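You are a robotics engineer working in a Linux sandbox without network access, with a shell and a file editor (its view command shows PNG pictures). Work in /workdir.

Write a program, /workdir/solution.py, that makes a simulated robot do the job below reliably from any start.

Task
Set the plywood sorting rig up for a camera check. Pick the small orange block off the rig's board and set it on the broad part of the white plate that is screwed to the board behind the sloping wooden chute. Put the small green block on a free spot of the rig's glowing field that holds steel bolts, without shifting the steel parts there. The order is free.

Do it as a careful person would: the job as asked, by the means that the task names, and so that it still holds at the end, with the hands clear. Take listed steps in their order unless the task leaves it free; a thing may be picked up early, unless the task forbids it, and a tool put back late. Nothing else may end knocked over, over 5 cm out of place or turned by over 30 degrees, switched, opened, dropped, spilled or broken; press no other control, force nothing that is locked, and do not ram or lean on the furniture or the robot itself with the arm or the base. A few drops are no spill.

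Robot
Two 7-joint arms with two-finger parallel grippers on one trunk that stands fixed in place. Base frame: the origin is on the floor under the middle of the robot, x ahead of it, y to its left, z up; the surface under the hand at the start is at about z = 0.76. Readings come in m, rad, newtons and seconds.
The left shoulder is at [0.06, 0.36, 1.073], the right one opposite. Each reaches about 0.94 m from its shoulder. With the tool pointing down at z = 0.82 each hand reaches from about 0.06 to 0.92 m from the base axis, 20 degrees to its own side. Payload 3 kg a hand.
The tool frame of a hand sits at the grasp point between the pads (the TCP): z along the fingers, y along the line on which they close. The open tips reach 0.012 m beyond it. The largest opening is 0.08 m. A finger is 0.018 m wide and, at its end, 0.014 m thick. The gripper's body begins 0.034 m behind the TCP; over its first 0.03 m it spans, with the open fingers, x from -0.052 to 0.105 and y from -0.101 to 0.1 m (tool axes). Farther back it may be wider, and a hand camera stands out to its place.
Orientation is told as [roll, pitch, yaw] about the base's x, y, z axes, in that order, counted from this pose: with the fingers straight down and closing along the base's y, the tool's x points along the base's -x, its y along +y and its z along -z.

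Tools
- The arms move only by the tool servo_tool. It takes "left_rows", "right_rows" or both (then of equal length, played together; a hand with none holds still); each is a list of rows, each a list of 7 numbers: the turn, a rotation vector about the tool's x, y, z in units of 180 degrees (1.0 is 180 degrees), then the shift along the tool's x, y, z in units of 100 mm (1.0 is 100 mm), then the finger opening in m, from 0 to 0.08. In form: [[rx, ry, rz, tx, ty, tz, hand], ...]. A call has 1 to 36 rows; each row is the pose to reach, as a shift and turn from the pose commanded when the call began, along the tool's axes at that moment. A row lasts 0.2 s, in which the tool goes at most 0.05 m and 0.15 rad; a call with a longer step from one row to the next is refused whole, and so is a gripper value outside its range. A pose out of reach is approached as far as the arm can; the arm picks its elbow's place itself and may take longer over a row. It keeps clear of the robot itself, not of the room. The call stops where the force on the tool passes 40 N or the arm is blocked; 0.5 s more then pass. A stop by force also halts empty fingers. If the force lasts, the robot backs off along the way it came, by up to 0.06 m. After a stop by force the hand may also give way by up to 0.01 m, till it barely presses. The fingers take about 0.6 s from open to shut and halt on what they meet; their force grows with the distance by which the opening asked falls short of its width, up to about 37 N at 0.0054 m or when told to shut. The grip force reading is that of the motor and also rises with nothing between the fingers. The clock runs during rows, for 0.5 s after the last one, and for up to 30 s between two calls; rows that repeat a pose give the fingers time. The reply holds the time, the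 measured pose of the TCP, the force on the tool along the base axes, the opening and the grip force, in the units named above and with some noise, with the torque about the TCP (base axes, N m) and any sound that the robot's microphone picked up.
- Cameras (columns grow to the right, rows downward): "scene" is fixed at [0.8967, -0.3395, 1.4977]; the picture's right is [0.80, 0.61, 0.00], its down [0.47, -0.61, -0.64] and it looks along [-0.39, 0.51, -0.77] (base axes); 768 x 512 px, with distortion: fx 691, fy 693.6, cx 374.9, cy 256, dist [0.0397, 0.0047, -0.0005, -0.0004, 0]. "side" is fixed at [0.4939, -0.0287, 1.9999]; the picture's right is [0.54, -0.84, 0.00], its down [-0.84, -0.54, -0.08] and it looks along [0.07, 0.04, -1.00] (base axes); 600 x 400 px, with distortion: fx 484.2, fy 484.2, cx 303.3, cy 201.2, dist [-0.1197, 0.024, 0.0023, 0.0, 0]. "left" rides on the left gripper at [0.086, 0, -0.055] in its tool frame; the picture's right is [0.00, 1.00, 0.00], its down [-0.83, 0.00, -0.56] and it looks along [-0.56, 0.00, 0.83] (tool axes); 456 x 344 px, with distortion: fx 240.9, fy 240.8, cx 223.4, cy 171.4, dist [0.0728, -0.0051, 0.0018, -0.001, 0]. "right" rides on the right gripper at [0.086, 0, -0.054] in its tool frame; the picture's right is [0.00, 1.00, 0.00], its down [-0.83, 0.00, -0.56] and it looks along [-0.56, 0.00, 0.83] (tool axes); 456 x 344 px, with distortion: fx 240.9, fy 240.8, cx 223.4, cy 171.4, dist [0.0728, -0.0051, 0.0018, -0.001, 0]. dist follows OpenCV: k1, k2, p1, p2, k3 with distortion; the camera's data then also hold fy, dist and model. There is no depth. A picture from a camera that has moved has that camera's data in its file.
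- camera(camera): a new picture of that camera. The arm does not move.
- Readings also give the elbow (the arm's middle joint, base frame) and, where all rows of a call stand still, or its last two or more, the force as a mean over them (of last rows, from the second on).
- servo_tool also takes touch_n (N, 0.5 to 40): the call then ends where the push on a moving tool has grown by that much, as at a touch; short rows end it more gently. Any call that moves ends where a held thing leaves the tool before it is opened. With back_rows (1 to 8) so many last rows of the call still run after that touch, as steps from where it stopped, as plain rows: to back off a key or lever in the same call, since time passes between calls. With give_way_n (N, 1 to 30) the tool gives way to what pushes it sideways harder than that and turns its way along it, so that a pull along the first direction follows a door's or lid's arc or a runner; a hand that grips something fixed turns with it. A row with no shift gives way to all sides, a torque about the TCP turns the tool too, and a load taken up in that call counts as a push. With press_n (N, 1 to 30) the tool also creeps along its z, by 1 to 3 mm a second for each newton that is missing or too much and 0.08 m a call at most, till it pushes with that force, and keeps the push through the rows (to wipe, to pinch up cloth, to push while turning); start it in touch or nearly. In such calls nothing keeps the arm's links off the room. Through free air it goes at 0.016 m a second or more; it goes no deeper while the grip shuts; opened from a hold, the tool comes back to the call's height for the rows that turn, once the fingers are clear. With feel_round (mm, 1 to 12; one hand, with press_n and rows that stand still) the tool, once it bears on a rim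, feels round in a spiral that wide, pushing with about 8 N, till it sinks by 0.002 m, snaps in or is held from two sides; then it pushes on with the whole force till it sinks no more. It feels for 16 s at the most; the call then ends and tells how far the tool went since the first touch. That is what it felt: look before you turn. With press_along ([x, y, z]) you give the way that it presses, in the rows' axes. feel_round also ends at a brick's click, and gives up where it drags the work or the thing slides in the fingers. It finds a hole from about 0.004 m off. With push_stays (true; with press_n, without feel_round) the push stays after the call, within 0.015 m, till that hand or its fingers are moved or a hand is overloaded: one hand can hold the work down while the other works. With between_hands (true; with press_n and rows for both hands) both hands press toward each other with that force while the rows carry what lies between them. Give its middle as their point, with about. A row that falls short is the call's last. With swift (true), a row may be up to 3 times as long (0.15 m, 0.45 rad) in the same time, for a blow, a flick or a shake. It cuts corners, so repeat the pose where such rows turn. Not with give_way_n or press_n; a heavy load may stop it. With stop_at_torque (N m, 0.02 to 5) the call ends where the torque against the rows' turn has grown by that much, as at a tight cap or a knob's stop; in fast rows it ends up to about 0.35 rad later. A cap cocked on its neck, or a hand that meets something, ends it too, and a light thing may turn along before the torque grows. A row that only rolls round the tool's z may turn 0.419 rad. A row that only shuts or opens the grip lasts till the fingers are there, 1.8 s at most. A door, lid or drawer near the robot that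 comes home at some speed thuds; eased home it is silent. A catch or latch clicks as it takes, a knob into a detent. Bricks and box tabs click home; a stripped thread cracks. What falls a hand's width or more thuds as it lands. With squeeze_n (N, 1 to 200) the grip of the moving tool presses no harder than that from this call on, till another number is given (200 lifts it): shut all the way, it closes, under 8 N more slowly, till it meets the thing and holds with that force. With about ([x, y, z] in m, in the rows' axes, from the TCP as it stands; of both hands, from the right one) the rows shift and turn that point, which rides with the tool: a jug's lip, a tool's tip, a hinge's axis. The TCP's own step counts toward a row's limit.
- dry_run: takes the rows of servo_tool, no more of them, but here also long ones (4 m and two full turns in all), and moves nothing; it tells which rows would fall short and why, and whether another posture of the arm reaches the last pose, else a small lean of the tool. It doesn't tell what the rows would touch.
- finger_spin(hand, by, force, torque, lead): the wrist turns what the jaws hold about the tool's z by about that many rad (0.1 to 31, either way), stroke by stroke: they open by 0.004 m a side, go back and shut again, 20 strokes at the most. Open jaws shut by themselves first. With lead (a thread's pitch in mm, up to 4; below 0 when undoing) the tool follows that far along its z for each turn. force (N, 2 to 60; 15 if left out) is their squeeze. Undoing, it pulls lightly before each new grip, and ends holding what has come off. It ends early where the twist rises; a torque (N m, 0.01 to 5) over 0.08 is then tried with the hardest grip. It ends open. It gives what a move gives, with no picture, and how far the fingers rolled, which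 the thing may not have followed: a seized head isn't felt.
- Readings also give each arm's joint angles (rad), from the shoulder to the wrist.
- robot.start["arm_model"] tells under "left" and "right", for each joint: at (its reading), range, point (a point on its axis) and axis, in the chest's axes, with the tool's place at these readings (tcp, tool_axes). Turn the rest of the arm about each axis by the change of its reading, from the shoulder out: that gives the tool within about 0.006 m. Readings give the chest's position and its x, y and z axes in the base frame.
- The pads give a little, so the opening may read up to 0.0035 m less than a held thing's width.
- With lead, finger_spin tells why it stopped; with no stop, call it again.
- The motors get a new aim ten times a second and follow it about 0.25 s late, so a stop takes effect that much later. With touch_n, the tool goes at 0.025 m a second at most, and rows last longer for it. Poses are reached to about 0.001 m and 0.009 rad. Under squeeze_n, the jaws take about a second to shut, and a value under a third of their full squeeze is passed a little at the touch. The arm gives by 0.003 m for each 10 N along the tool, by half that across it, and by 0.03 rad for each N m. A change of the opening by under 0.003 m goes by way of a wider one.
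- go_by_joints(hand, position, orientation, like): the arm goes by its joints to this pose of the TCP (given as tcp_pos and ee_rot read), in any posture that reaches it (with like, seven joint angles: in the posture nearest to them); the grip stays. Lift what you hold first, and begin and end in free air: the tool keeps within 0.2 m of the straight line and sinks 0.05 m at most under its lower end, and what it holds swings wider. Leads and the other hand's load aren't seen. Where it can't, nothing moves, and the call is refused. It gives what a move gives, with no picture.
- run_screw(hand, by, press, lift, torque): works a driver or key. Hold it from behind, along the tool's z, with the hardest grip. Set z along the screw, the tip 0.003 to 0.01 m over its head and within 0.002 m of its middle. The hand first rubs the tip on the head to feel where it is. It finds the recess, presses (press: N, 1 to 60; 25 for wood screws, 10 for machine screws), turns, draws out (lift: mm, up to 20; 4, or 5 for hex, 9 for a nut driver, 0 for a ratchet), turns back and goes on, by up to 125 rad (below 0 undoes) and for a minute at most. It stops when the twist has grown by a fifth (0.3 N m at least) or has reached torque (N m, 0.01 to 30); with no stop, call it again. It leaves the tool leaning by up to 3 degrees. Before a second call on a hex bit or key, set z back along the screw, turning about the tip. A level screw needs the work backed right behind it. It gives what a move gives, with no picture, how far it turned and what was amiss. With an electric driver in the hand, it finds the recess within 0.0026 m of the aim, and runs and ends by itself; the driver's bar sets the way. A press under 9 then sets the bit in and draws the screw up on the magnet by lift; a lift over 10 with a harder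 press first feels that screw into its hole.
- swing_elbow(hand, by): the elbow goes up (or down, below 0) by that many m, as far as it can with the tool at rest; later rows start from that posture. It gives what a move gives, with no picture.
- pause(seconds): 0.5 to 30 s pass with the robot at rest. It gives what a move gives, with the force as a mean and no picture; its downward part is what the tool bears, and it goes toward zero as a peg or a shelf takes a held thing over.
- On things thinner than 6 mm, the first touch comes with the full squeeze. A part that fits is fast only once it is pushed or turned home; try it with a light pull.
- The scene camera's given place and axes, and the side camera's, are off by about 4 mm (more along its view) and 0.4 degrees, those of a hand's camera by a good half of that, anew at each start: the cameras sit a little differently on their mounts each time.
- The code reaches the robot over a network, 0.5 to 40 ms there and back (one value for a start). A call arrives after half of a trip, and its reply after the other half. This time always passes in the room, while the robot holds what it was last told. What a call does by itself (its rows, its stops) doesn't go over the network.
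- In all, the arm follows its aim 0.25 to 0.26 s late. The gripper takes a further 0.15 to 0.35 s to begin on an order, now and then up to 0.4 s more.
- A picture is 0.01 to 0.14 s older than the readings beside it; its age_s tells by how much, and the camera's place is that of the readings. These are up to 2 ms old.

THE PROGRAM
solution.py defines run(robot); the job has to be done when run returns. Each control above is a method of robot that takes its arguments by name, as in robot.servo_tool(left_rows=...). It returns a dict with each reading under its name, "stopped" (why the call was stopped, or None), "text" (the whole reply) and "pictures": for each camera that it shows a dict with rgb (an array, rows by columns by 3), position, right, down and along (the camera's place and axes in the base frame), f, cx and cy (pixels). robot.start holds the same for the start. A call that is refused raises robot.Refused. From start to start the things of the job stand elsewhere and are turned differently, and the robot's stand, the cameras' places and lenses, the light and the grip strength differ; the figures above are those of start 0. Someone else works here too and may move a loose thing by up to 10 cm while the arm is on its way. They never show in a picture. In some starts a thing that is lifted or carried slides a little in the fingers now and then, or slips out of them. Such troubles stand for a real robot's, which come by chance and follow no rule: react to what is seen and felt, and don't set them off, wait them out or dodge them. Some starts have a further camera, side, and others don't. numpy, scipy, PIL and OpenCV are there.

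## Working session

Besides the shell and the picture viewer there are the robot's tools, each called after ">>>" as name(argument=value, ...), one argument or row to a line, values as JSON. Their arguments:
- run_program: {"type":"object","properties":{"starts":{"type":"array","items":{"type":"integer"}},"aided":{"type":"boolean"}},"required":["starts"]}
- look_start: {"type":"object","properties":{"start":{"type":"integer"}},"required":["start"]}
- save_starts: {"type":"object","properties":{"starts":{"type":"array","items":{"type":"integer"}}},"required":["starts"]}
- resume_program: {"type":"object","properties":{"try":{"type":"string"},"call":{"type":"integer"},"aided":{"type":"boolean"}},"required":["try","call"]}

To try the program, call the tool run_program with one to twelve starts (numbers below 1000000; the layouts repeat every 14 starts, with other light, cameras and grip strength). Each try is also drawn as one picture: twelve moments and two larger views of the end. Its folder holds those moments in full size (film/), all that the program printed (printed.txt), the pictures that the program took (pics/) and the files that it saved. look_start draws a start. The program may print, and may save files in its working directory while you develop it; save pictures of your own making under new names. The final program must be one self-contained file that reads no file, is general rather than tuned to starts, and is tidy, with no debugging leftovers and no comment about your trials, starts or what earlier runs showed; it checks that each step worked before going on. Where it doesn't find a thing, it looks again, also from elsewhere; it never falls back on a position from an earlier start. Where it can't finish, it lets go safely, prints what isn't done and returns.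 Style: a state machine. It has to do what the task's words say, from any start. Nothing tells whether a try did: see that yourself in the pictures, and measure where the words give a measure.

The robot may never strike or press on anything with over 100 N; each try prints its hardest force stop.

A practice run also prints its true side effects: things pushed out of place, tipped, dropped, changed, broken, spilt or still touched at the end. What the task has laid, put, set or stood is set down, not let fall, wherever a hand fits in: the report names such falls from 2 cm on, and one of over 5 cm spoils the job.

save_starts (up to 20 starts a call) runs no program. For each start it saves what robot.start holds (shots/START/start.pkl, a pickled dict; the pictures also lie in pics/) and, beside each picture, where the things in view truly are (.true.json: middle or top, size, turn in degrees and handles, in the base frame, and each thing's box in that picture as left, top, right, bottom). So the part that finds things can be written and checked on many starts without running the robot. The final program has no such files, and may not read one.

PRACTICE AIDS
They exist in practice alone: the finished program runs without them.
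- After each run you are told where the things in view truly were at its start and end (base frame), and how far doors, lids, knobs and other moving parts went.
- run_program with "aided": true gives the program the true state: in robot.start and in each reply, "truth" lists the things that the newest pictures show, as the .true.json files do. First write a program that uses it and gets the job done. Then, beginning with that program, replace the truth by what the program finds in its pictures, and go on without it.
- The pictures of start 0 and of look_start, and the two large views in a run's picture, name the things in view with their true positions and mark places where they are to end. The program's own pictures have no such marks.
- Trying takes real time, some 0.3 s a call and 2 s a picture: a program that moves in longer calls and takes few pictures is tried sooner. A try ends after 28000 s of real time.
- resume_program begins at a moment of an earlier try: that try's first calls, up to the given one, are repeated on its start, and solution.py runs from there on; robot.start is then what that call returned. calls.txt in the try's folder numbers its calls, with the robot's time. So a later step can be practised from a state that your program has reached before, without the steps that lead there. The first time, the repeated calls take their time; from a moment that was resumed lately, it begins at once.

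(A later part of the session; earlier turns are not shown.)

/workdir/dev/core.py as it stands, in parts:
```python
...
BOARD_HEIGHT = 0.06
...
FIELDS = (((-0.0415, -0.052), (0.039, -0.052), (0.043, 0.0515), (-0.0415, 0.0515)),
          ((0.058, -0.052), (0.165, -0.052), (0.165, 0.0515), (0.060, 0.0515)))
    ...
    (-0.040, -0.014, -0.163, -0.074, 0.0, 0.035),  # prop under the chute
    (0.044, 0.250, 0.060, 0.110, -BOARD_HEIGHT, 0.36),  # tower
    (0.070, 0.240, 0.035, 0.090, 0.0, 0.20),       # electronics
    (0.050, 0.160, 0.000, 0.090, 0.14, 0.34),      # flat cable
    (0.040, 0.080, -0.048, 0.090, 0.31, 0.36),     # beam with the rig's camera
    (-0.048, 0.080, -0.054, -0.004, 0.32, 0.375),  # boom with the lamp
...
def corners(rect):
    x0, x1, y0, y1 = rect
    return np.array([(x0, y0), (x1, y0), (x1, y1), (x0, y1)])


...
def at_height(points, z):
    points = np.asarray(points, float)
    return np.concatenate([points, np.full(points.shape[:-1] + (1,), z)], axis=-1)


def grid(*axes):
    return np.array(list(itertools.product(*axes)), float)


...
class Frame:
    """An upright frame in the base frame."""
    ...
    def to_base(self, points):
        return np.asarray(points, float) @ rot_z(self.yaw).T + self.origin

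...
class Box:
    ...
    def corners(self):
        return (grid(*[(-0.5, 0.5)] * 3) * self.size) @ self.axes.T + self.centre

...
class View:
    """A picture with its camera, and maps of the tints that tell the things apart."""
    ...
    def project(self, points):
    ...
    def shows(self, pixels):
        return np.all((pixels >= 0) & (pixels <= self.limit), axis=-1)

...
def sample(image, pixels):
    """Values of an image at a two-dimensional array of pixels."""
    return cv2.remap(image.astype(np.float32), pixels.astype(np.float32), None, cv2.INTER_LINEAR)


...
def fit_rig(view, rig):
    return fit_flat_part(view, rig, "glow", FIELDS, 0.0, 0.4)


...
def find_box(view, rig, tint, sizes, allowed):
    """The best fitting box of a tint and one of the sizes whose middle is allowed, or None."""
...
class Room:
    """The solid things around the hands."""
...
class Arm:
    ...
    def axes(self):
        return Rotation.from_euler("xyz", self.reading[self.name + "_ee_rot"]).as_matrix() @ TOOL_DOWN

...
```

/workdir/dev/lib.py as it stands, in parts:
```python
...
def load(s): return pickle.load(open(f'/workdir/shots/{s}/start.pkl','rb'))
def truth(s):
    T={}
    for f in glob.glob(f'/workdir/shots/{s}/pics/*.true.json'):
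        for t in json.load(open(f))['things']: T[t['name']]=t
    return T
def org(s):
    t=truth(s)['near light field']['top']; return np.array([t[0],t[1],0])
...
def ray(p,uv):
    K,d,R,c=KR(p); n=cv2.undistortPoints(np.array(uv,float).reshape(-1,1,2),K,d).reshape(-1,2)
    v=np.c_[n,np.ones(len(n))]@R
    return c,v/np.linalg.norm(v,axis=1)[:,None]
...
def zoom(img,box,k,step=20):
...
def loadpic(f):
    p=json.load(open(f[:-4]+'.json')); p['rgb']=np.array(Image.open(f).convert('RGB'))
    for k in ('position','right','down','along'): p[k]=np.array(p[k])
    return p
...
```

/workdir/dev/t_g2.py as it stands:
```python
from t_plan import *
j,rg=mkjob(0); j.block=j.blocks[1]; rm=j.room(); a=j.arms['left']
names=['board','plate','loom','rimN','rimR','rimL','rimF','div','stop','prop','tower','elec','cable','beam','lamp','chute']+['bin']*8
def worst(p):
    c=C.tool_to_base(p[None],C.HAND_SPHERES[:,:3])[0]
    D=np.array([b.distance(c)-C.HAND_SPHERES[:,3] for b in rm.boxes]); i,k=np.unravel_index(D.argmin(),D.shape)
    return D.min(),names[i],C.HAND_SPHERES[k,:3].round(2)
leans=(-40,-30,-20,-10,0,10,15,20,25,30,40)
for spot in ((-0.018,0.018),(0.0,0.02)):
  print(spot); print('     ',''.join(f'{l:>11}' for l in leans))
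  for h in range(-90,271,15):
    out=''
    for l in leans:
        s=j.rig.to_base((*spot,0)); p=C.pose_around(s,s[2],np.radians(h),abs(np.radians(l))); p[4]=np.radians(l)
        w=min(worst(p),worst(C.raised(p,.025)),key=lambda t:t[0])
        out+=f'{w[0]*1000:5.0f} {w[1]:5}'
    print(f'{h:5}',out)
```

```bash
cd /workdir/dev && python3 -c "
from lib import *
T=truth(0);o=org(0)+[0,0,.82]
for k,v in T.items():
    print(k,{a:b for a,b in v.items() if a not in('name','box')})
print(o)
for s in range(34):
    p=load(s)['pictures']['scene']; print(s,np.round(np.array(p['position'])-org(s)-[0,0,.82],2),list(load(s)['pictures']))
"
```

```text
small orange block {'centre': [0.702, -0.068, 0.833], 'size': [0.022, 0.022, 0.027], 'yaw': -62.0, 'tilt': 0, 'foot_top_z': [0.82, 0.847]}
white seat plate {'top': [0.81, 0.023, 0.827], 'size': [0.072, 0.056], 'yaw': -90.0}
green test block {'centre': [0.62, -0.106, 0.771], 'size': [0.022, 0.022, 0.022], 'yaw': 176.0, 'tilt': 0, 'foot_top_z': [0.76, 0.782]}
near light field {'top': [0.73, 0.143, 0.82], 'size': [0.1, 0.078], 'yaw': -90.0}
flat camera cable {'centre': [0.834, 0.18, 1.052], 'corners': [[0.88, 0.17, 1.026], [0.792, 0.191, 1.126], [0.785, 0.159, 1.154], [0.875, 0.154, 1.021]], 'top_z': 1.155, 'own_corners': [[0.83, 0.217, 0.971], [0.801, 0.159, 1.154], [0.785, 0.159, 1.154], [0.83, 0.212, 0.986]], 'lies_open': 0.55}
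small washer {'centre': [0.715, 0.119, 0.821], 'size': [0.018, 0.018, 0.002], 'yaw': -90.0, 'tilt': 0, 'foot_top_z': [0.82, 0.822]}
flat digital scale {'centre': [0.65, -0.39, 0.769], 'size': [0.17, 0.22, 0.018], 'yaw': -90.0, 'tilt': 0, 'foot_top_z': [0.76, 0.778]}
short hex bolt {'centre': [0.752, 0.115, 0.826], 'size': [0.015, 0.013, 0.017], 'yaw': -160.0, 'tilt': 103, 'foot_top_z': [0.817, 0.834]}
red reject tray {'centre': [0.594, -0.012, 0.774], 'size': [0.074, 0.104, 0.028], 'yaw': -90.0, 'tilt': 0, 'foot_top_z': [0.76, 0.788]}
large washer {'centre': [0.56, 0.28, 0.765], 'size': [0.024, 0.024, 0.002], 'yaw': -90.0, 'tilt': 0, 'foot_top_z': [0.764, 0.766]}
small hex nut {'centre': [0.747, 0.133, 0.823], 'size': [0.012, 0.01, 0.005], 'yaw': -55.0, 'tilt': 0, 'foot_top_z': [0.82, 0.825]}
grey console cable {'centre': [0.635, 0.266, 0.765], 'corners': [[0.663, 0.175, 0.772], [0.65, 0.376, 0.774], [0.65, 0.376, 0.774], [0.637, 0.182, 0.767]], 'top_z': 0.774}
undersize washer {'centre': [0.519, 0.278, 0.765], 'size': [0.016, 0.016, 0.002], 'yaw': -90.0, 'tilt': 0, 'foot_top_z': [0.764, 0.766]}
plywood sorting rig {'centre': [0.81, 0.052, 0.975], 'size': [0.364, 0.32, 0.43], 'yaw': -90.0, 'tilt': 0, 'foot_top_z': [0.76, 1.19]}
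[0.73  0.143 0.82 ]
0 [ 0.17 -0.48  0.68] ['scene', 'right', 'left', 'side']
1 [ 0.04 -0.61  0.67] ['scene', 'right', 'left', 'side']
2 [-0.14  0.47  0.52] ['scene', 'right', 'left', 'side']
3 [-0.15  0.29  0.71] ['scene', 'right', 'left', 'side']
4 [-0.05 -0.68  0.63] ['scene', 'right', 'left', 'side']
5 [-0.06 -0.81  0.48] ['scene', 'right', 'left', 'side']
6 [ 0.02 -0.61  0.68] ['scene', 'right', 'left', 'side']
7 [-0.07 -0.7   0.62] ['scene', 'right', 'left', 'side']
8 [-0.05 -0.77  0.5 ] ['scene', 'right', 'left', 'side']
9 [ 0.21 -0.43  0.69] ['scene', 'right', 'left', 'side']
10 [ 0.08 -0.79  0.48] ['scene', 'right', 'left', 'side']
11 [-0.02  0.31  0.63] ['scene', 'right', 'left', 'side']
12 [-0.07 -0.78  0.55] ['scene', 'right', 'left', 'side']
13 [-0.02 -0.88  0.89] ['scene', 'right', 'left', 'side']
14 [-0.03 -1.02  0.82] ['scene', 'right', 'left', 'side']
15 [ 0.11 -0.6   0.69] ['scene', 'right', 'left', 'side']
16 [ 0.03 -0.67  0.62] ['scene', 'right', 'left', 'side']
17 [ 0.18 -0.48  0.68] ['scene', 'right', 'left', 'side']
18 [-0.11  0.51  0.54] ['scene', 'right', 'left', 'side']
19 [ 0.23 -0.43  0.7 ] ['scene', 'right', 'left', 'side']
20 [-0.33  0.78  0.61] ['scene', 'right', 'left', 'side']
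21 [ 0.03 -0.7   0.61] ['scene', 'right', 'left', 'side']
22 [-0.03 -0.66  0.65] ['scene', 'right', 'left', 'side']
23 [-0.01 -0.63  0.65] ['scene', 'right', 'left', 'side']
24 [-0.14 -0.95  0.87] ['scene', 'right', 'left', 'side']
25 [ 0.02 -0.57  0.7 ] ['scene', 'right', 'left', 'side']
26 [ 0.12 -1.04  0.74] ['scene', 'right', 'left', 'side']
27 [-0.2  -0.69  0.6 ] ['scene', 'right', 'left', 'side']
28 [ 0.06 -0.62  0.61] ['scene', 'right', 'left', 'side']
29 [-0.   -0.66  0.65] ['scene', 'right', 'left', 'side']
30 [ 0.02 -0.68  0.64] ['scene', 'right', 'left', 'side']
31 [ 0.19 -0.47  0.7 ] ['scene', 'right', 'left', 'side']
32 [-0.03 -0.66  0.63] ['scene', 'right', 'left', 'side']
33 [-0.05 -0.67  0.57] ['scene', 'right', 'left', 'side']
```

```bash
cd /workdir/dev && cat > t_ov.py <<'E'
from lib import *
import core as C, itertools,sys
def draw(p,rig,boxes,ctr,R,k):
    v=C.View(p); c=v.project(rig.to_base(ctr)); u0,v0=int(c[0]-R),int(c[1]-R)
    im=Image.fromarray(p['rgb']).crop((u0,v0,u0+2*R,v0+2*R)).resize((2*R*k,2*R*k),Image.BICUBIC); d=ImageDraw.Draw(im)
    for b in boxes:
        q=(v.project(b.corners())-[u0,v0]+.5)*k
        for i,jj in itertools.combinations(range(8),2):
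            if bin(i^jj).count('1')==1: d.line([*q[i],*q[jj]],fill='cyan')
    return im
ims=[]
for s in (5,10,2,20):
    p=load(s)['pictures']['scene']; rig=C.Frame(org(s)+[0,0,.82],0.)
    rm=C.Room(rig,[],[]); ims.append(draw(p,rig,rm.boxes[9:],(0.04,0.02,0.16),170,2))
W=Image.new('RGB',(1360,1360))
for i,im in enumerate(ims): W.paste(im,(680*(i%2),680*(i//2)))
W.save('/tmp/o.png')
E
python3 t_ov.py
```

```text
(no output)
```

View /tmp/o.png

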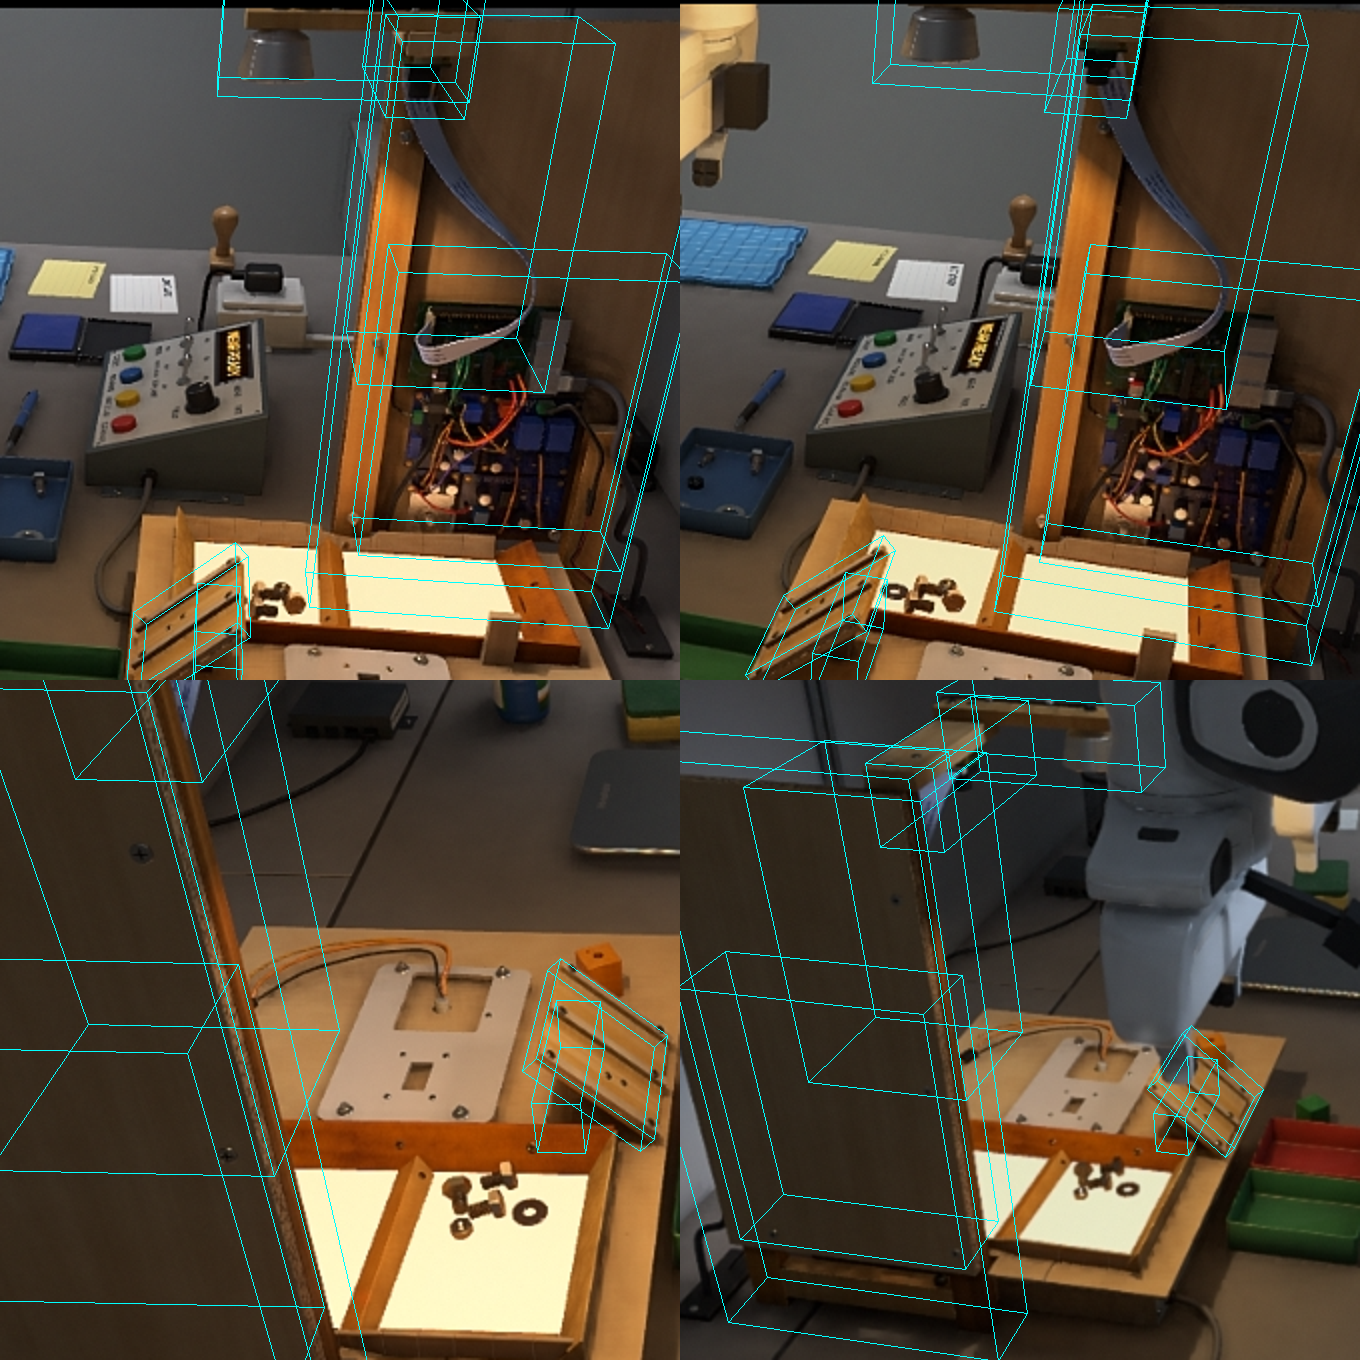

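```bash
cd /workdir/dev && cat > t_z.py <<'E'
from lib import *
p=loadpic('/workdir/runs/002_start1/pics/026_left.png')
a=zoom(p['rgb'],(0,0,220,180),4)
b=zoom(load(9)['pictures']['scene']['rgb'],(440,120,740,400),3)
W=Image.new('RGB',(1800,840));W.paste(a,(0,0));W.paste(b,(890,0));W.save('/tmp/o.png')
print(p['position']-org(1)-[0,0,.82])
E
python3 t_z.py
```

```text
[0.0069 0.0121 0.2014]
```

View /tmp/o.png

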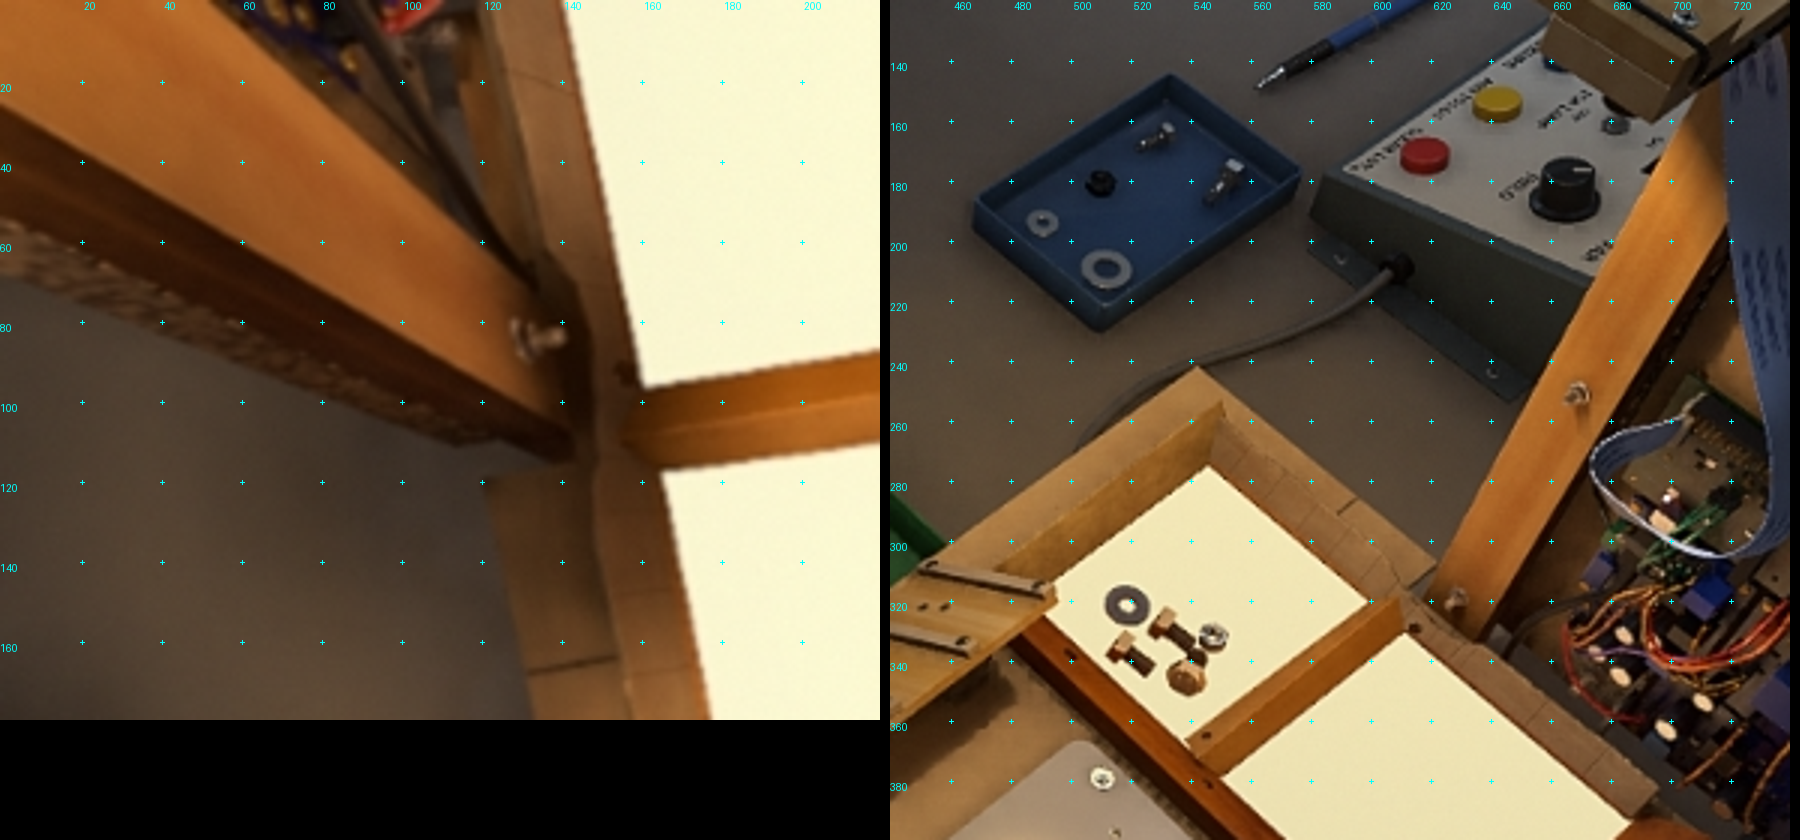

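```bash
cd /workdir/dev && cat > t_z2.py <<'E'
from lib import *
p=loadpic('/workdir/runs/002_start1/pics/026_left.png'); q=load(9)['pictures']['scene']
def line(p,uv,o):
    c,v=ray(p,uv); c=c-o; return c,v
def inter(a,b):
    out=[]
    (c1,V1),(c2,V2)=a,b
    for v1 in V1:
        for v2 in V2:
            t=np.linalg.solve(np.c_[v1[:2],-v2[:2]],(c2-c1)[:2]); out.append(np.r_[c1+t[0]*v1,(c2+t[1]*v2)[2]].round(4))
    return np.array(out)
o1=org(1)+[0,0,.82];o9=org(9)+[0,0,.82]
print(inter(line(p,[(0,26),(142,108)],o1),line(q,[(621,318),(700,165)],o9)))
print(inter(line(p,[(68,0),(133,66)],o1),line(q,[(636,333),(718,193)],o9)))
print('screw',inter(line(p,[(139,84)],o1),line(q,[(627,321)],o9)))
c,v=line(p,[(0,55),(125,110),(0,70),(113,111)],o1); print(c[:2]+v[:,:2]*((0.047-c[0])/v[:,:1]))
E
python3 t_z2.py
```

```text
[[ 0.0602  0.076   0.1134 -0.0175]
 [ 0.0567  0.0718  0.1191  0.2444]
 [ 0.0599  0.0768 -0.0253 -0.0186]
 [ 0.0565  0.0726 -0.0104  0.2438]]
[[ 0.086   0.0677  0.0817 -0.0097]
 [ 0.0838  0.0662  0.085   0.2344]
 [ 0.0858  0.0686  0.0028 -0.011 ]
 [ 0.0836  0.0671  0.0082  0.2336]]
screw [[ 0.0708  0.0662  0.006  -0.0006]]
[[0.047      0.07191095]
 [0.047      0.07174908]
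 [0.047      0.08012167]
 [0.047      0.07860897]]
```

```bash
cd /workdir/dev && python3 - <<'E'
s=open('core.py').read()
s=s.replace("""    (0.044, 0.250, 0.060, 0.110, -BOARD_HEIGHT, 0.36),  # tower
    (0.070, 0.240, 0.035, 0.090, 0.0, 0.20),       # electronics
    (0.050, 0.160, 0.000, 0.090, 0.14, 0.34),      # flat cable
""","""    (0.054, 0.250, 0.066, 0.110, -BOARD_HEIGHT, 0.36),  # tower
    (0.085, 0.240, 0.035, 0.090, 0.0, 0.20),       # electronics
    (0.095, 0.160, 0.000, 0.090, 0.14, 0.26),      # flat cable, lower and upper half
    (0.050, 0.130, 0.000, 0.090, 0.24, 0.34),
""")
open('core.py','w').write(s)
s=open('t_g2.py').read().replace("'cable','beam'","'cabL','cabU','beam'").replace("leans=(-40,-30,-20,-10,0,10,15,20,25,30,40)","leans=(-30,-20,-15,-10,10,12,15,20,25,30,35,40)").replace("range(-90,271,15)","list(range(-50,11,5))+[60,70,80]+list(range(135,171,5))").replace("((-0.018,0.018),(0.0,0.02))","((-0.018,0.018),(-0.01,0.02))")
open('t_g2.py','w').write(s)
E
python3 t_g2.py
```

```text
(-0.018, 0.018)
              -30        -20        -15        -10         10         12         15         20         25         30         35         40
  -50   -13 rimR   -20 beam   -21 beam   -21 lamp   -11 tower   -9 tower   -7 tower   -3 tower   -1 tower    2 tower    4 tower    5 rimL 
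  -45   -16 elec   -20 beam   -23 beam   -21 lamp    -6 tower   -4 tower   -1 tower    3 tower    5 tower    8 tower   10 rimN     6 rimN 
  -40   -17 tower  -20 beam   -25 beam   -21 lamp    -0 tower    2 tower    5 tower    9 tower   12 tower   14 rimN     9 rimN     5 rimN 
  -35   -19 elec   -23 cabU   -26 beam   -21 lamp     6 tower    8 tower   11 tower   15 tower   19 tower   15 rimL    11 rimL     8 rimL 
  -30   -19 tower  -28 cabU   -29 cabU   -21 beam     5 lamp    11 lamp    18 tower   22 tower   21 rimN    18 rimN    15 rimL    13 rimL 
  -25   -22 tower  -34 cabU   -35 cabU   -23 beam     2 lamp     8 lamp    16 chute   20 chute   22 chute   20 rimL    18 rimL    16 rimL 
  -20   -27 cabU   -40 cabU   -40 cabU   -24 beam    -0 lamp     6 lamp    11 chute   14 chute   16 chute   19 chute   21 rimN    17 board
  -15   -37 cabU   -46 cabU   -43 cabU   -24 beam    -3 lamp     3 lamp     5 chute    8 chute   11 chute   13 chute   15 chute   17 chute
  -10   -46 cabU   -53 cabU   -44 cabU   -25 beam    -5 lamp    -2 chute   -0 chute    2 chute    5 chute    7 chute    9 chute   11 chute
   -5   -55 cabL   -58 cabU   -45 cabU   -25 beam    -8 chute   -8 chute   -6 chute   -3 chute   -0 chute    2 chute    4 chute    5 chute
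    0   -66 cabU   -66 cabU   -45 cabU   -25 beam   -10 lamp    -8 chute   -8 chute   -8 chute   -6 chute   -4 chute   -2 chute   -1 chute
    5   -70 cabU   -66 cabU   -45 cabU   -25 beam   -12 lamp    -8 chute   -7 chute   -8 chute   -8 chute   -9 chute   -7 chute   -6 chute
   10   -72 cabU   -65 cabU   -44 cabU   -27 elec   -14 lamp   -10 chute  -10 chute  -11 chute  -10 chute  -10 chute  -10 chute  -11 chute
   60   -31 tower  -23 cabU   -15 beam    -8 beam   -21 lamp   -19 lamp   -16 lamp    -7 lamp     9 lamp    13 rimN     7 rimN     1 rimN 
   70   -16 elec    -8 cabU    -6 beam    -2 beam   -21 lamp   -19 lamp   -16 lamp    -8 lamp     8 lamp     8 chute    2 chute   -3 chute
   80   -11 tower   -8 elec    -7 elec    -5 elec   -21 lamp   -19 lamp   -16 lamp    -7 lamp     8 chute    3 chute   -1 chute   -3 chute
  135     6 tower    1 tower   -2 tower   -7 tower  -21 lamp   -20 beam   -24 beam   -20 beam   -13 tower  -16 elec   -13 tower  -12 elec 
  140    13 tower    7 tower    4 tower   -1 tower  -21 lamp   -23 beam   -25 beam   -20 beam   -17 tower  -16 elec   -20 elec   -18 elec 
  145    19 board   14 tower   10 tower    5 tower  -21 lamp   -24 beam   -26 beam   -22 cabU   -13 cabU   -18 tower  -18 elec   -22 elec 
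  150    23 board   21 tower   17 tower    4 lamp   -22 beam   -26 beam   -30 cabU   -28 cabU   -20 tower  -17 tower  -19 tower  -21 tower
  155    23 chute   18 chute   15 chute    2 lamp   -23 beam   -28 cabU   -35 cabU   -34 cabU   -25 cabU   -21 tower  -23 tower  -21 tower
  160    17 chute   12 chute   10 chute   -1 lamp   -24 beam   -30 cabU   -41 cabU   -39 cabU   -32 cabU   -29 tower  -27 tower  -26 cabL 
  165    11 chute    7 chute    4 chute   -3 lamp   -25 beam   -32 cabU   -45 cabU   -45 cabU   -41 cabU   -36 cabU   -35 cabL   -36 cabL 
  170     5 chute    1 chute   -2 chute   -6 lamp   -26 beam   -33 cabU   -46 cabU   -52 cabU   -49 cabU   -46 cabL   -45 cabL   -46 cabL 
(-0.01, 0.02)
              -30        -20        -15        -10         10         12         15         20         25         30         35         40
  -50   -18 cabL   -20 beam   -25 beam   -21 lamp   -19 tower  -17 tower  -15 tower  -11 tower   -9 tower   -6 tower   -4 tower   -1 tower
  -45   -20 elec   -22 tower  -26 beam   -22 beam   -14 tower  -12 tower   -9 tower   -5 tower   -3 tower    0 tower    3 tower    2 rimL 
  -40   -21 elec   -22 cabU   -26 beam   -24 beam    -8 tower   -6 tower   -3 tower    1 tower    4 tower    7 tower    9 rimN     5 rimN 
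  -35   -26 elec   -27 cabU   -30 cabU   -25 beam    -2 tower    0 tower    3 tower    7 tower   11 tower   13 rimN     8 rimN     2 rimL 
  -30   -25 elec   -32 cabU   -35 cabU   -27 beam     5 tower    7 tower   10 tower   14 tower   18 tower   14 rimL     9 rimN     5 rimL 
  -25   -26 tower  -37 cabU   -40 cabU   -28 beam     3 lamp     8 lamp    13 chute   16 chute   19 chute   15 rimN    11 rimL     9 rimL 
  -20   -32 tower  -42 cabU   -46 cabU   -29 cabU     0 lamp     5 chute    7 chute   10 chute   12 chute   15 chute   14 rimL    12 rimL 
  -15   -39 cabL   -48 cabU   -51 cabU   -30 cabU    -3 lamp    -1 chute    1 chute    4 chute    7 chute    9 chute   11 chute   12 chute
  -10   -48 cabL   -55 cabU   -52 cabU   -31 cabU    -6 lamp    -5 chute   -4 chute   -2 chute    1 chute    3 chute    5 chute    6 chute
   -5   -57 cabL   -61 cabU   -53 cabU   -32 cabU    -8 lamp    -6 chute   -6 chute   -5 chute   -4 chute   -3 chute   -1 chute    0 chute
    0   -68 cabL   -68 cabU   -53 cabU   -32 cabU   -11 lamp    -7 lamp    -6 chute   -6 chute   -6 chute   -6 chute   -6 chute   -5 chute
    5   -69 cabL   -74 cabU   -53 cabU   -32 cabU   -13 lamp   -10 lamp    -8 chute   -8 chute   -8 chute   -8 chute   -9 chute   -9 chute
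   10   -67 cabL   -73 cabU   -52 cabU   -31 cabU   -15 lamp   -12 lamp    -8 chute   -9 chute  -10 chute  -10 chute  -11 chute  -11 chute
   60   -37 tower  -30 cabU   -21 cabU   -15 beam   -21 lamp   -19 lamp   -16 lamp    -9 lamp     5 lamp    13 rimN     7 rimN     1 rimN 
   70   -21 elec   -16 cabU   -13 beam    -9 beam   -21 lamp   -19 lamp   -16 lamp    -9 lamp     6 lamp     7 chute    2 chute   -1 chute
   80   -18 elec   -16 elec   -15 elec   -13 elec   -21 lamp   -19 lamp   -16 lamp    -8 lamp     9 lamp     6 chute    1 chute    0 chute
  135    -2 tower   -7 tower  -10 tower  -15 tower  -23 beam   -26 beam   -26 beam   -21 tower  -21 elec   -18 elec   -17 elec   -20 elec 
  140     5 tower   -1 tower   -4 tower   -9 tower  -25 beam   -27 beam   -26 beam   -21 cabU   -22 tower  -24 elec   -24 elec   -20 elec 
  145    11 tower    6 tower    2 tower   -3 tower  -26 beam   -29 cabU   -30 cabU   -26 cabU   -21 tower  -24 tower  -26 elec   -30 elec 
  150    17 board   13 tower    9 tower    4 tower  -27 beam   -33 cabU   -35 cabU   -31 cabU   -22 tower  -21 tower  -26 tower  -27 elec 
  155    19 chute   14 chute   11 chute    3 lamp   -29 cabU   -36 cabU   -40 cabU   -36 cabU   -27 cabU   -27 tower  -25 tower  -29 tower
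  160    13 chute    8 chute    6 chute   -0 lamp   -30 cabU   -38 cabU   -45 cabU   -41 cabU   -34 cabU   -31 tower  -31 cabL   -31 tower
  165     7 chute    3 chute   -0 chute   -3 lamp   -31 cabU   -40 cabU   -51 cabU   -47 cabU   -43 cabU   -39 cabL   -39 cabL   -38 cabL 
  170     1 chute   -3 chute   -5 chute   -6 lamp   -32 cabU   -41 cabU   -54 cabU   -54 cabU   -51 cabU   -48 cabL   -47 cabL   -48 cabL 
```

```bash
cd /workdir/dev && cat > t_f.py <<'E'
from lib import *
import core as C
# rectify onto the plane x=+0.009 of the tool (front face of fingers)
ys=np.arange(-0.075,0.075,0.0002); zs=np.arange(0.022,-0.03,-0.0002)
Y,Z=np.meshgrid(ys,zs)
class R: Refused=RuntimeError
ims=[];G=[]
for s in range(34):
    r=R(); r.start=load(s)
    for h in ('left','right'):
        a=C.Arm(r,h); v=C.View(r.start['pictures'][h])
        P=np.stack([Y*0+0.009,Y,Z],-1)@a.axes.T+a.position
        im=C.sample(v.rgb,v.project(P)); ims.append(im)
        if s<2: print(h,((v.origin-a.position)@a.axes).round(4),a.opening)
        g=np.log(im.mean(-1)+10); g=np.hypot(*np.gradient(g)); G.append(np.minimum(g,.03))
W=np.vstack([np.hstack(ims[i:i+2]) for i in (0,2,4,6)]+[np.hstack([np.mean(ims,0),np.repeat(np.mean(G,0)[...,None],3,-1)*255/.025])])
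Image.fromarray(W.clip(0,255).astype(np.uint8)).save('/tmp/o.png')
np.save('/tmp/G.npy',np.array(G)); np.save('/tmp/I.npy',np.array(ims))
E
python3 t_f.py
```

```text
left [ 0.0856  0.0007 -0.0548] 0.0799
right [ 0.0855  0.0001 -0.0546] 0.0801
left [ 0.085   0.0004 -0.0546] 0.0801
right [ 0.0856 -0.0001 -0.055 ] 0.0801
```

View /tmp/o.png

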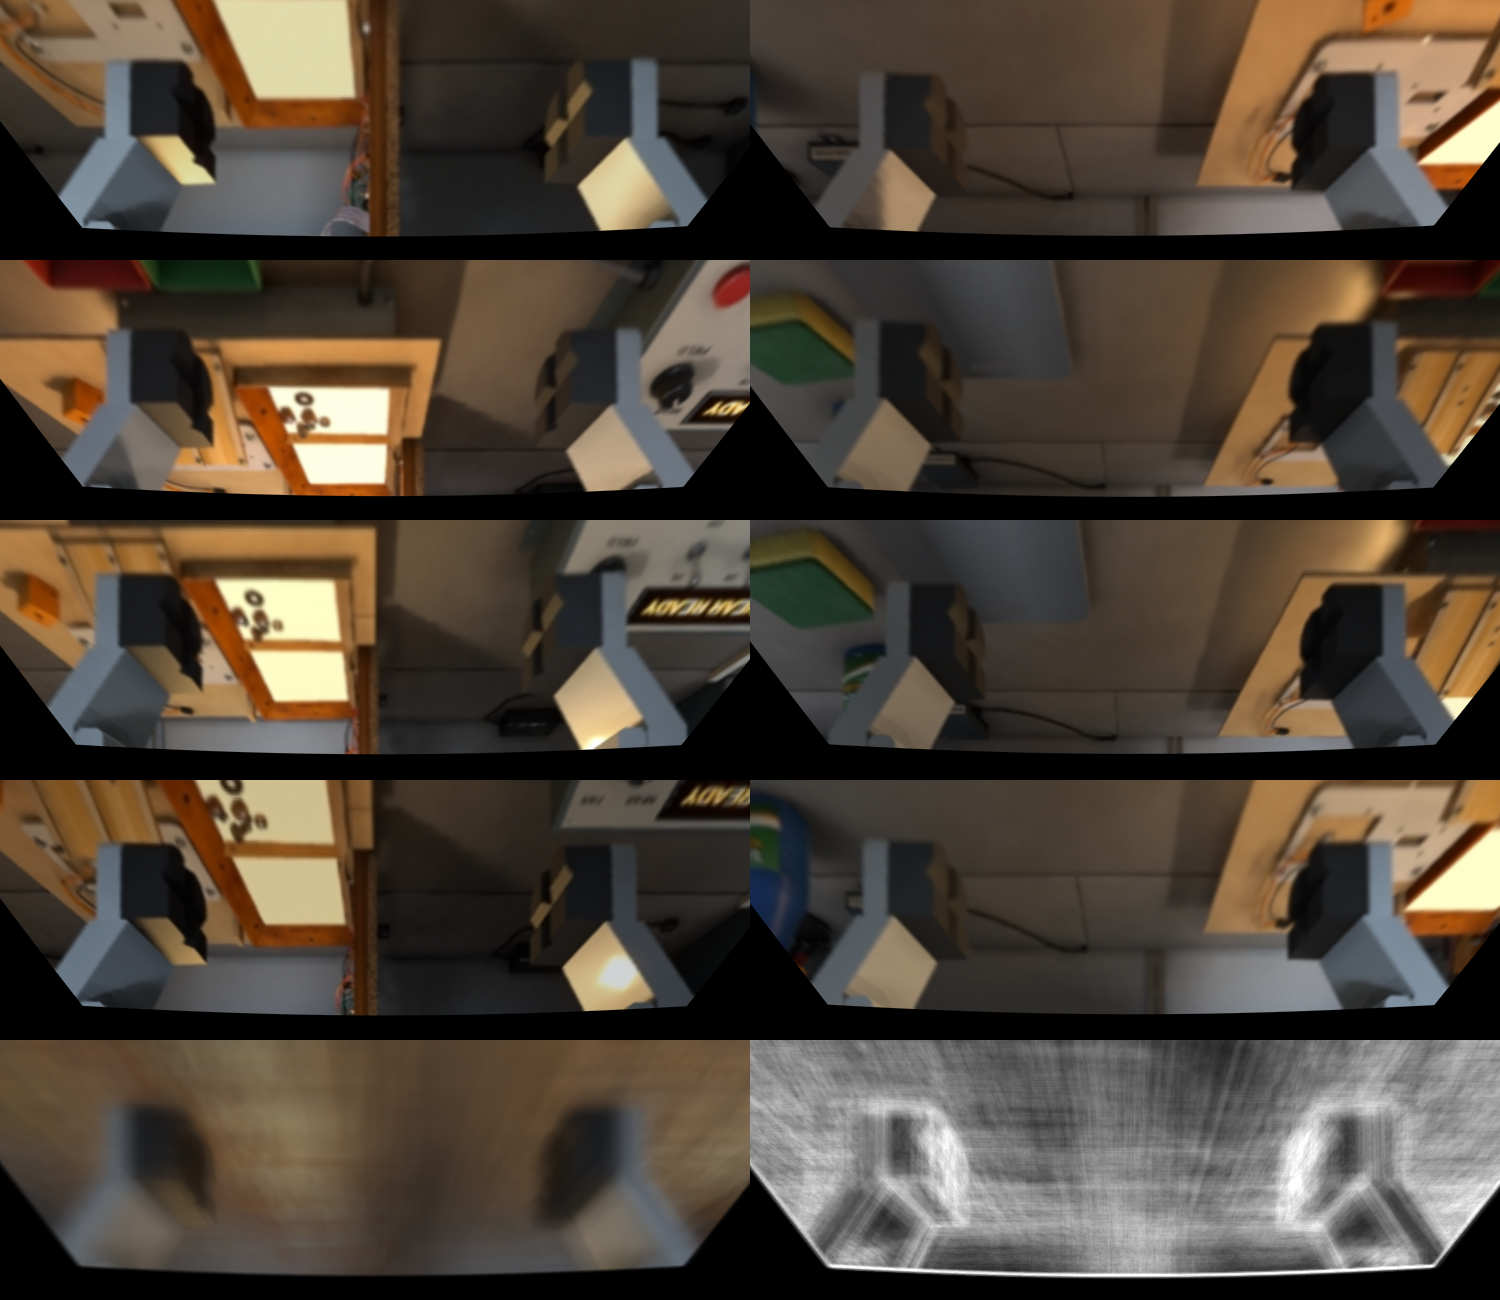

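```bash
cd /workdir/dev && cat > t_f2.py <<'E'
from lib import *
import core as C, time
from core import grid,sample
PAD_SEAM=((0.0087,0.008),(0.0087,-0.006),(-0.0013,-0.015))
def mount_error(view,arm):
    points,normals=[],[]
    for a,b in zip(np.array(PAD_SEAM),np.array(PAD_SEAM[1:])):
        normal=np.array([a[1]-b[1],b[0]-a[0]])/np.linalg.norm(b-a)
        for side in (-1,1):
            for y,z in np.linspace(a,b,10)[1:-1]:
                points.append((0.009,side*(arm.opening/2+y),z)); normals.append((0,side*normal[0],normal[1]))
    points=np.array(points)@arm.axes.T+arm.position; normals=0.0006*np.array(normals)@arm.axes.T
    light=cv2.GaussianBlur(np.sqrt(view.rgb.mean(-1)),(0,0),1.0)
    best=np.zeros(3)
    for step in (0.001,0.0002):
        shifts=best+grid(*[np.arange(-7,8)*step]*3)
        seam=points-shifts[:,None]
        rise=sample(light,view.project(seam+normals))-sample(light,view.project(seam-normals))
        score=np.arcsinh(rise/0.5).mean(1)
        best=shifts[score.argmax()]
    return best,score.max()
class R: Refused=RuntimeError
E=[];ims=[];res=[]
ys=np.arange(-0.065,0.065,0.0004); zs=np.arange(0.016,-0.022,-0.0004); Y,Z=np.meshgrid(ys,zs)
for s in range(34):
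    r=R(); r.start=load(s); o=org(s)+[0,0,.82];T=truth(s)
    for h in ('left','right'):
        a=C.Arm(r,h); v=C.View(r.start['pictures'][h]); t=time.time()
        e,sc=mount_error(v,a); E.append(e@a.axes); out=[]
        for k in (0,1):
            v.origin=v.origin+k*e; rig=C.Frame(o,0.)
            f=C.fit_rig(v,rig) if v.shows(v.project(rig.to_base(C.at_height(C.FIELDS[0],0)))).all() else None
            b=C.find_box(v,rig,'green',[(.022,)*3],lambda p:np.linalg.norm(p-T['green test block']['centre'])<.02)
            out.append(np.r_[(f.origin-o)[:2] if f else [np.nan]*2,(b.centre-T['green test block']['centre'])[:2] if b else [np.nan]*2])
        res.append(out)
        if sc<1 or np.abs(e).max()>.004: print(s,h,(E[-1]*1000).round(1),round(sc,2),f'{time.time()-t:.2f}')
        P=np.stack([Y*0+0.009,Y,Z],-1)@a.axes.T+a.position; ims.append(C.sample(v.rgb,v.project(P)))
E=np.array(E)*1000;print(E.mean(0),E.std(0)); res=np.array(res)*1000
print('n',np.isfinite(res).sum(0));print('mean',np.nanmean(res,0).round(2));print('std',np.nanstd(res,0).round(2))
ims.append(np.mean(ims,0)); ims+= [ims[0]*0]*3
Image.fromarray(np.vstack([np.hstack(ims[i:i+4]) for i in range(0,72,4)]).clip(0,255).astype(np.uint8)).save('/tmp/o.png')
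E
python3 t_f2.py
```

```text
0 left [ 5.2 -5.8 -4. ] 2.27 0.15
2 right [ 2.6 -4.2 -2.8] 2.53 0.18
12 right [-6.2 -0.4  2.8] 2.72 0.19
18 left [ 5.2 -5.  -7.4] 1.94 0.15
19 left [ 1.8  0.6 -6.6] 1.78 0.26
20 left [ 6.2 -4.4 -5. ] 2.02 0.15
21 left [ 4.2  0.2 -3.2] 2.19 0.14
21 right [ 1.2  1.2 -5. ] 2.52 0.14
32 right [-7.  -0.6  0.2] 2.7 0.16
33 left [-4.6  1.   3.4] 2.31 0.13
[-0.65572929  0.08541161 -0.27058824] [2.57027173 1.85946327 2.3148535 ]
n [[34 34 38 38]
 [34 34 39 39]]
mean [[ 0.07 -0.96 -0.21 -0.43]
 [ 0.85 -1.02  1.03 -0.5 ]]
std [[3.2  1.86 2.31 2.42]
 [2.06 1.82 1.18 1.34]]
```

View /tmp/o.png

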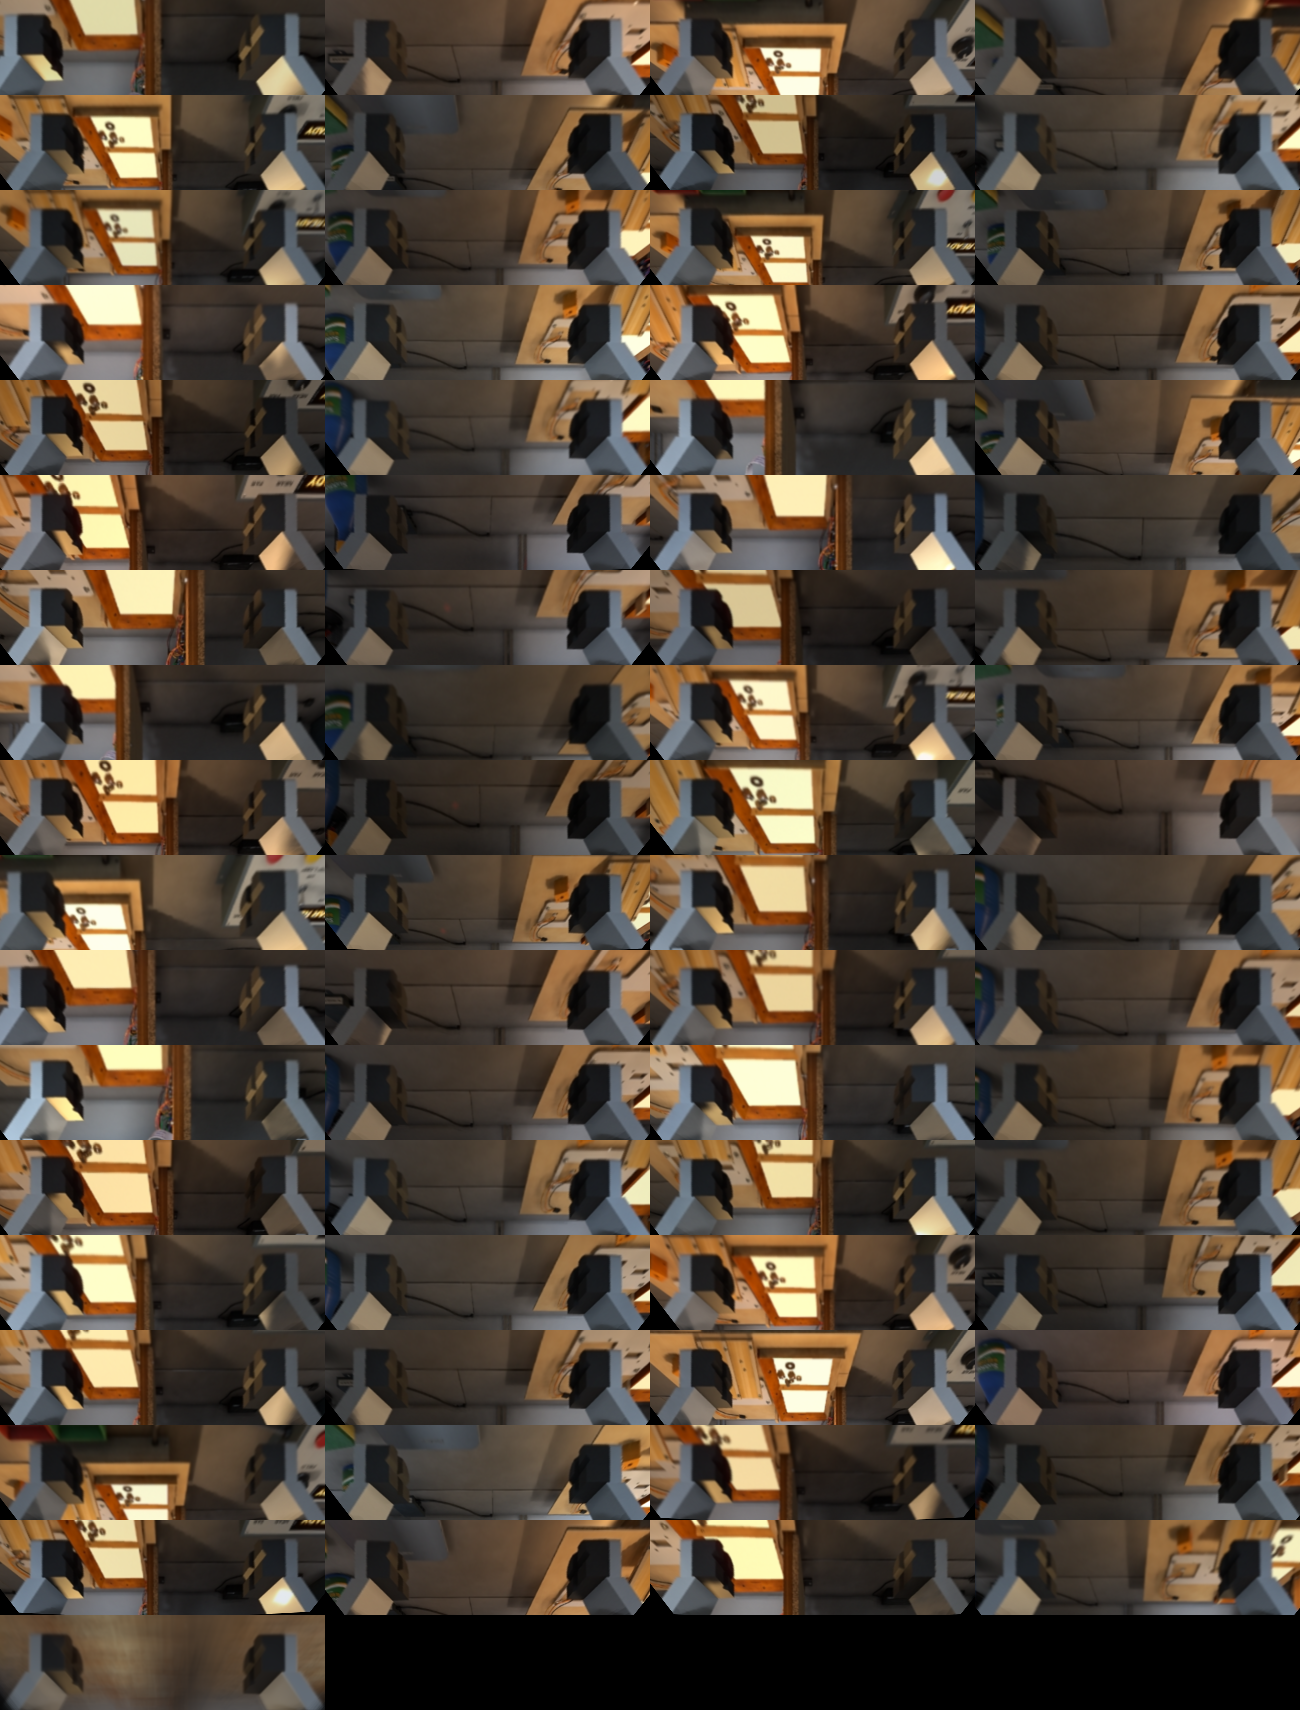

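```bash
cd /workdir/dev && python3 - <<'E'
s=open('t_f2.py').read()
a=s.index("    light=");b=s.index("    return best")
s=s[:a]+"""    light=np.log(view.rgb.mean(-1)+5)
    best=np.zeros(3)
    for step,cap in ((0.001,0.3),(0.0002,2.0)):
        shifts=best+grid(*[np.arange(-7,8)*step]*3)
        seam=points-shifts[:,None]
        metal,pad,core=(sample(light,view.project(seam+k*normals)) for k in (1,-1,-8))
        rise=np.minimum(metal-pad-(pad-core).clip(0)*(cap<1),cap)
        score=rise.mean(1)/cap-(cap<1)*np.sum((shifts/0.02)**2,axis=1)
        best=shifts[score.argmax()]
"""+s[b:]
s=s.replace("if sc<1 or","if sc<.2 or").replace("ims.append(np.mean(ims,0)); ims+= [ims[0]*0]*3","M=np.mean(ims,0)").replace("for i in range(0,72,4)","for i in (0,36,40,64)")
s+="\nImage.fromarray(np.vstack([M]+[ims[i] for i in (0,5,36,38,40,43,65,66)]).clip(0,255).astype(np.uint8)).resize((650,1710),Image.BICUBIC).crop((0,0,650,1710)).save('/tmp/o.png')\n"
open('t_f2.py','w').write(s)
E
python3 t_f2.py
```

```text
2 right [ 2.8 -4.2 -3. ] 0.54 0.20
8 left [ 4.6  1.2 -0.2] 0.33 0.17
12 right [-6.  -0.4  2.8] 0.57 0.20
19 left [-5.8  5.  -1.8] 0.24 0.27
21 left [ 4.4  0.2 -3.6] 0.39 0.12
21 right [ 1.4  1.2 -5.2] 0.49 0.12
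22 left [-3.4  5.4  2.2] 0.24 0.12
24 left [ 0.   1.6 -4.6] 0.39 0.14
32 right [-6.8 -0.6  0.2] 0.59 0.22
[-0.81455284  0.37657632 -0.07352941] [2.27903907 1.77468262 1.93691824]
n [[34 34 38 38]
 [34 34 39 39]]
mean [[ 0.07 -0.96 -0.21 -0.43]
 [ 0.81 -0.4   1.06 -0.26]]
std [[3.2  1.86 2.31 2.42]
 [2.35 2.03 1.27 2.44]]
```

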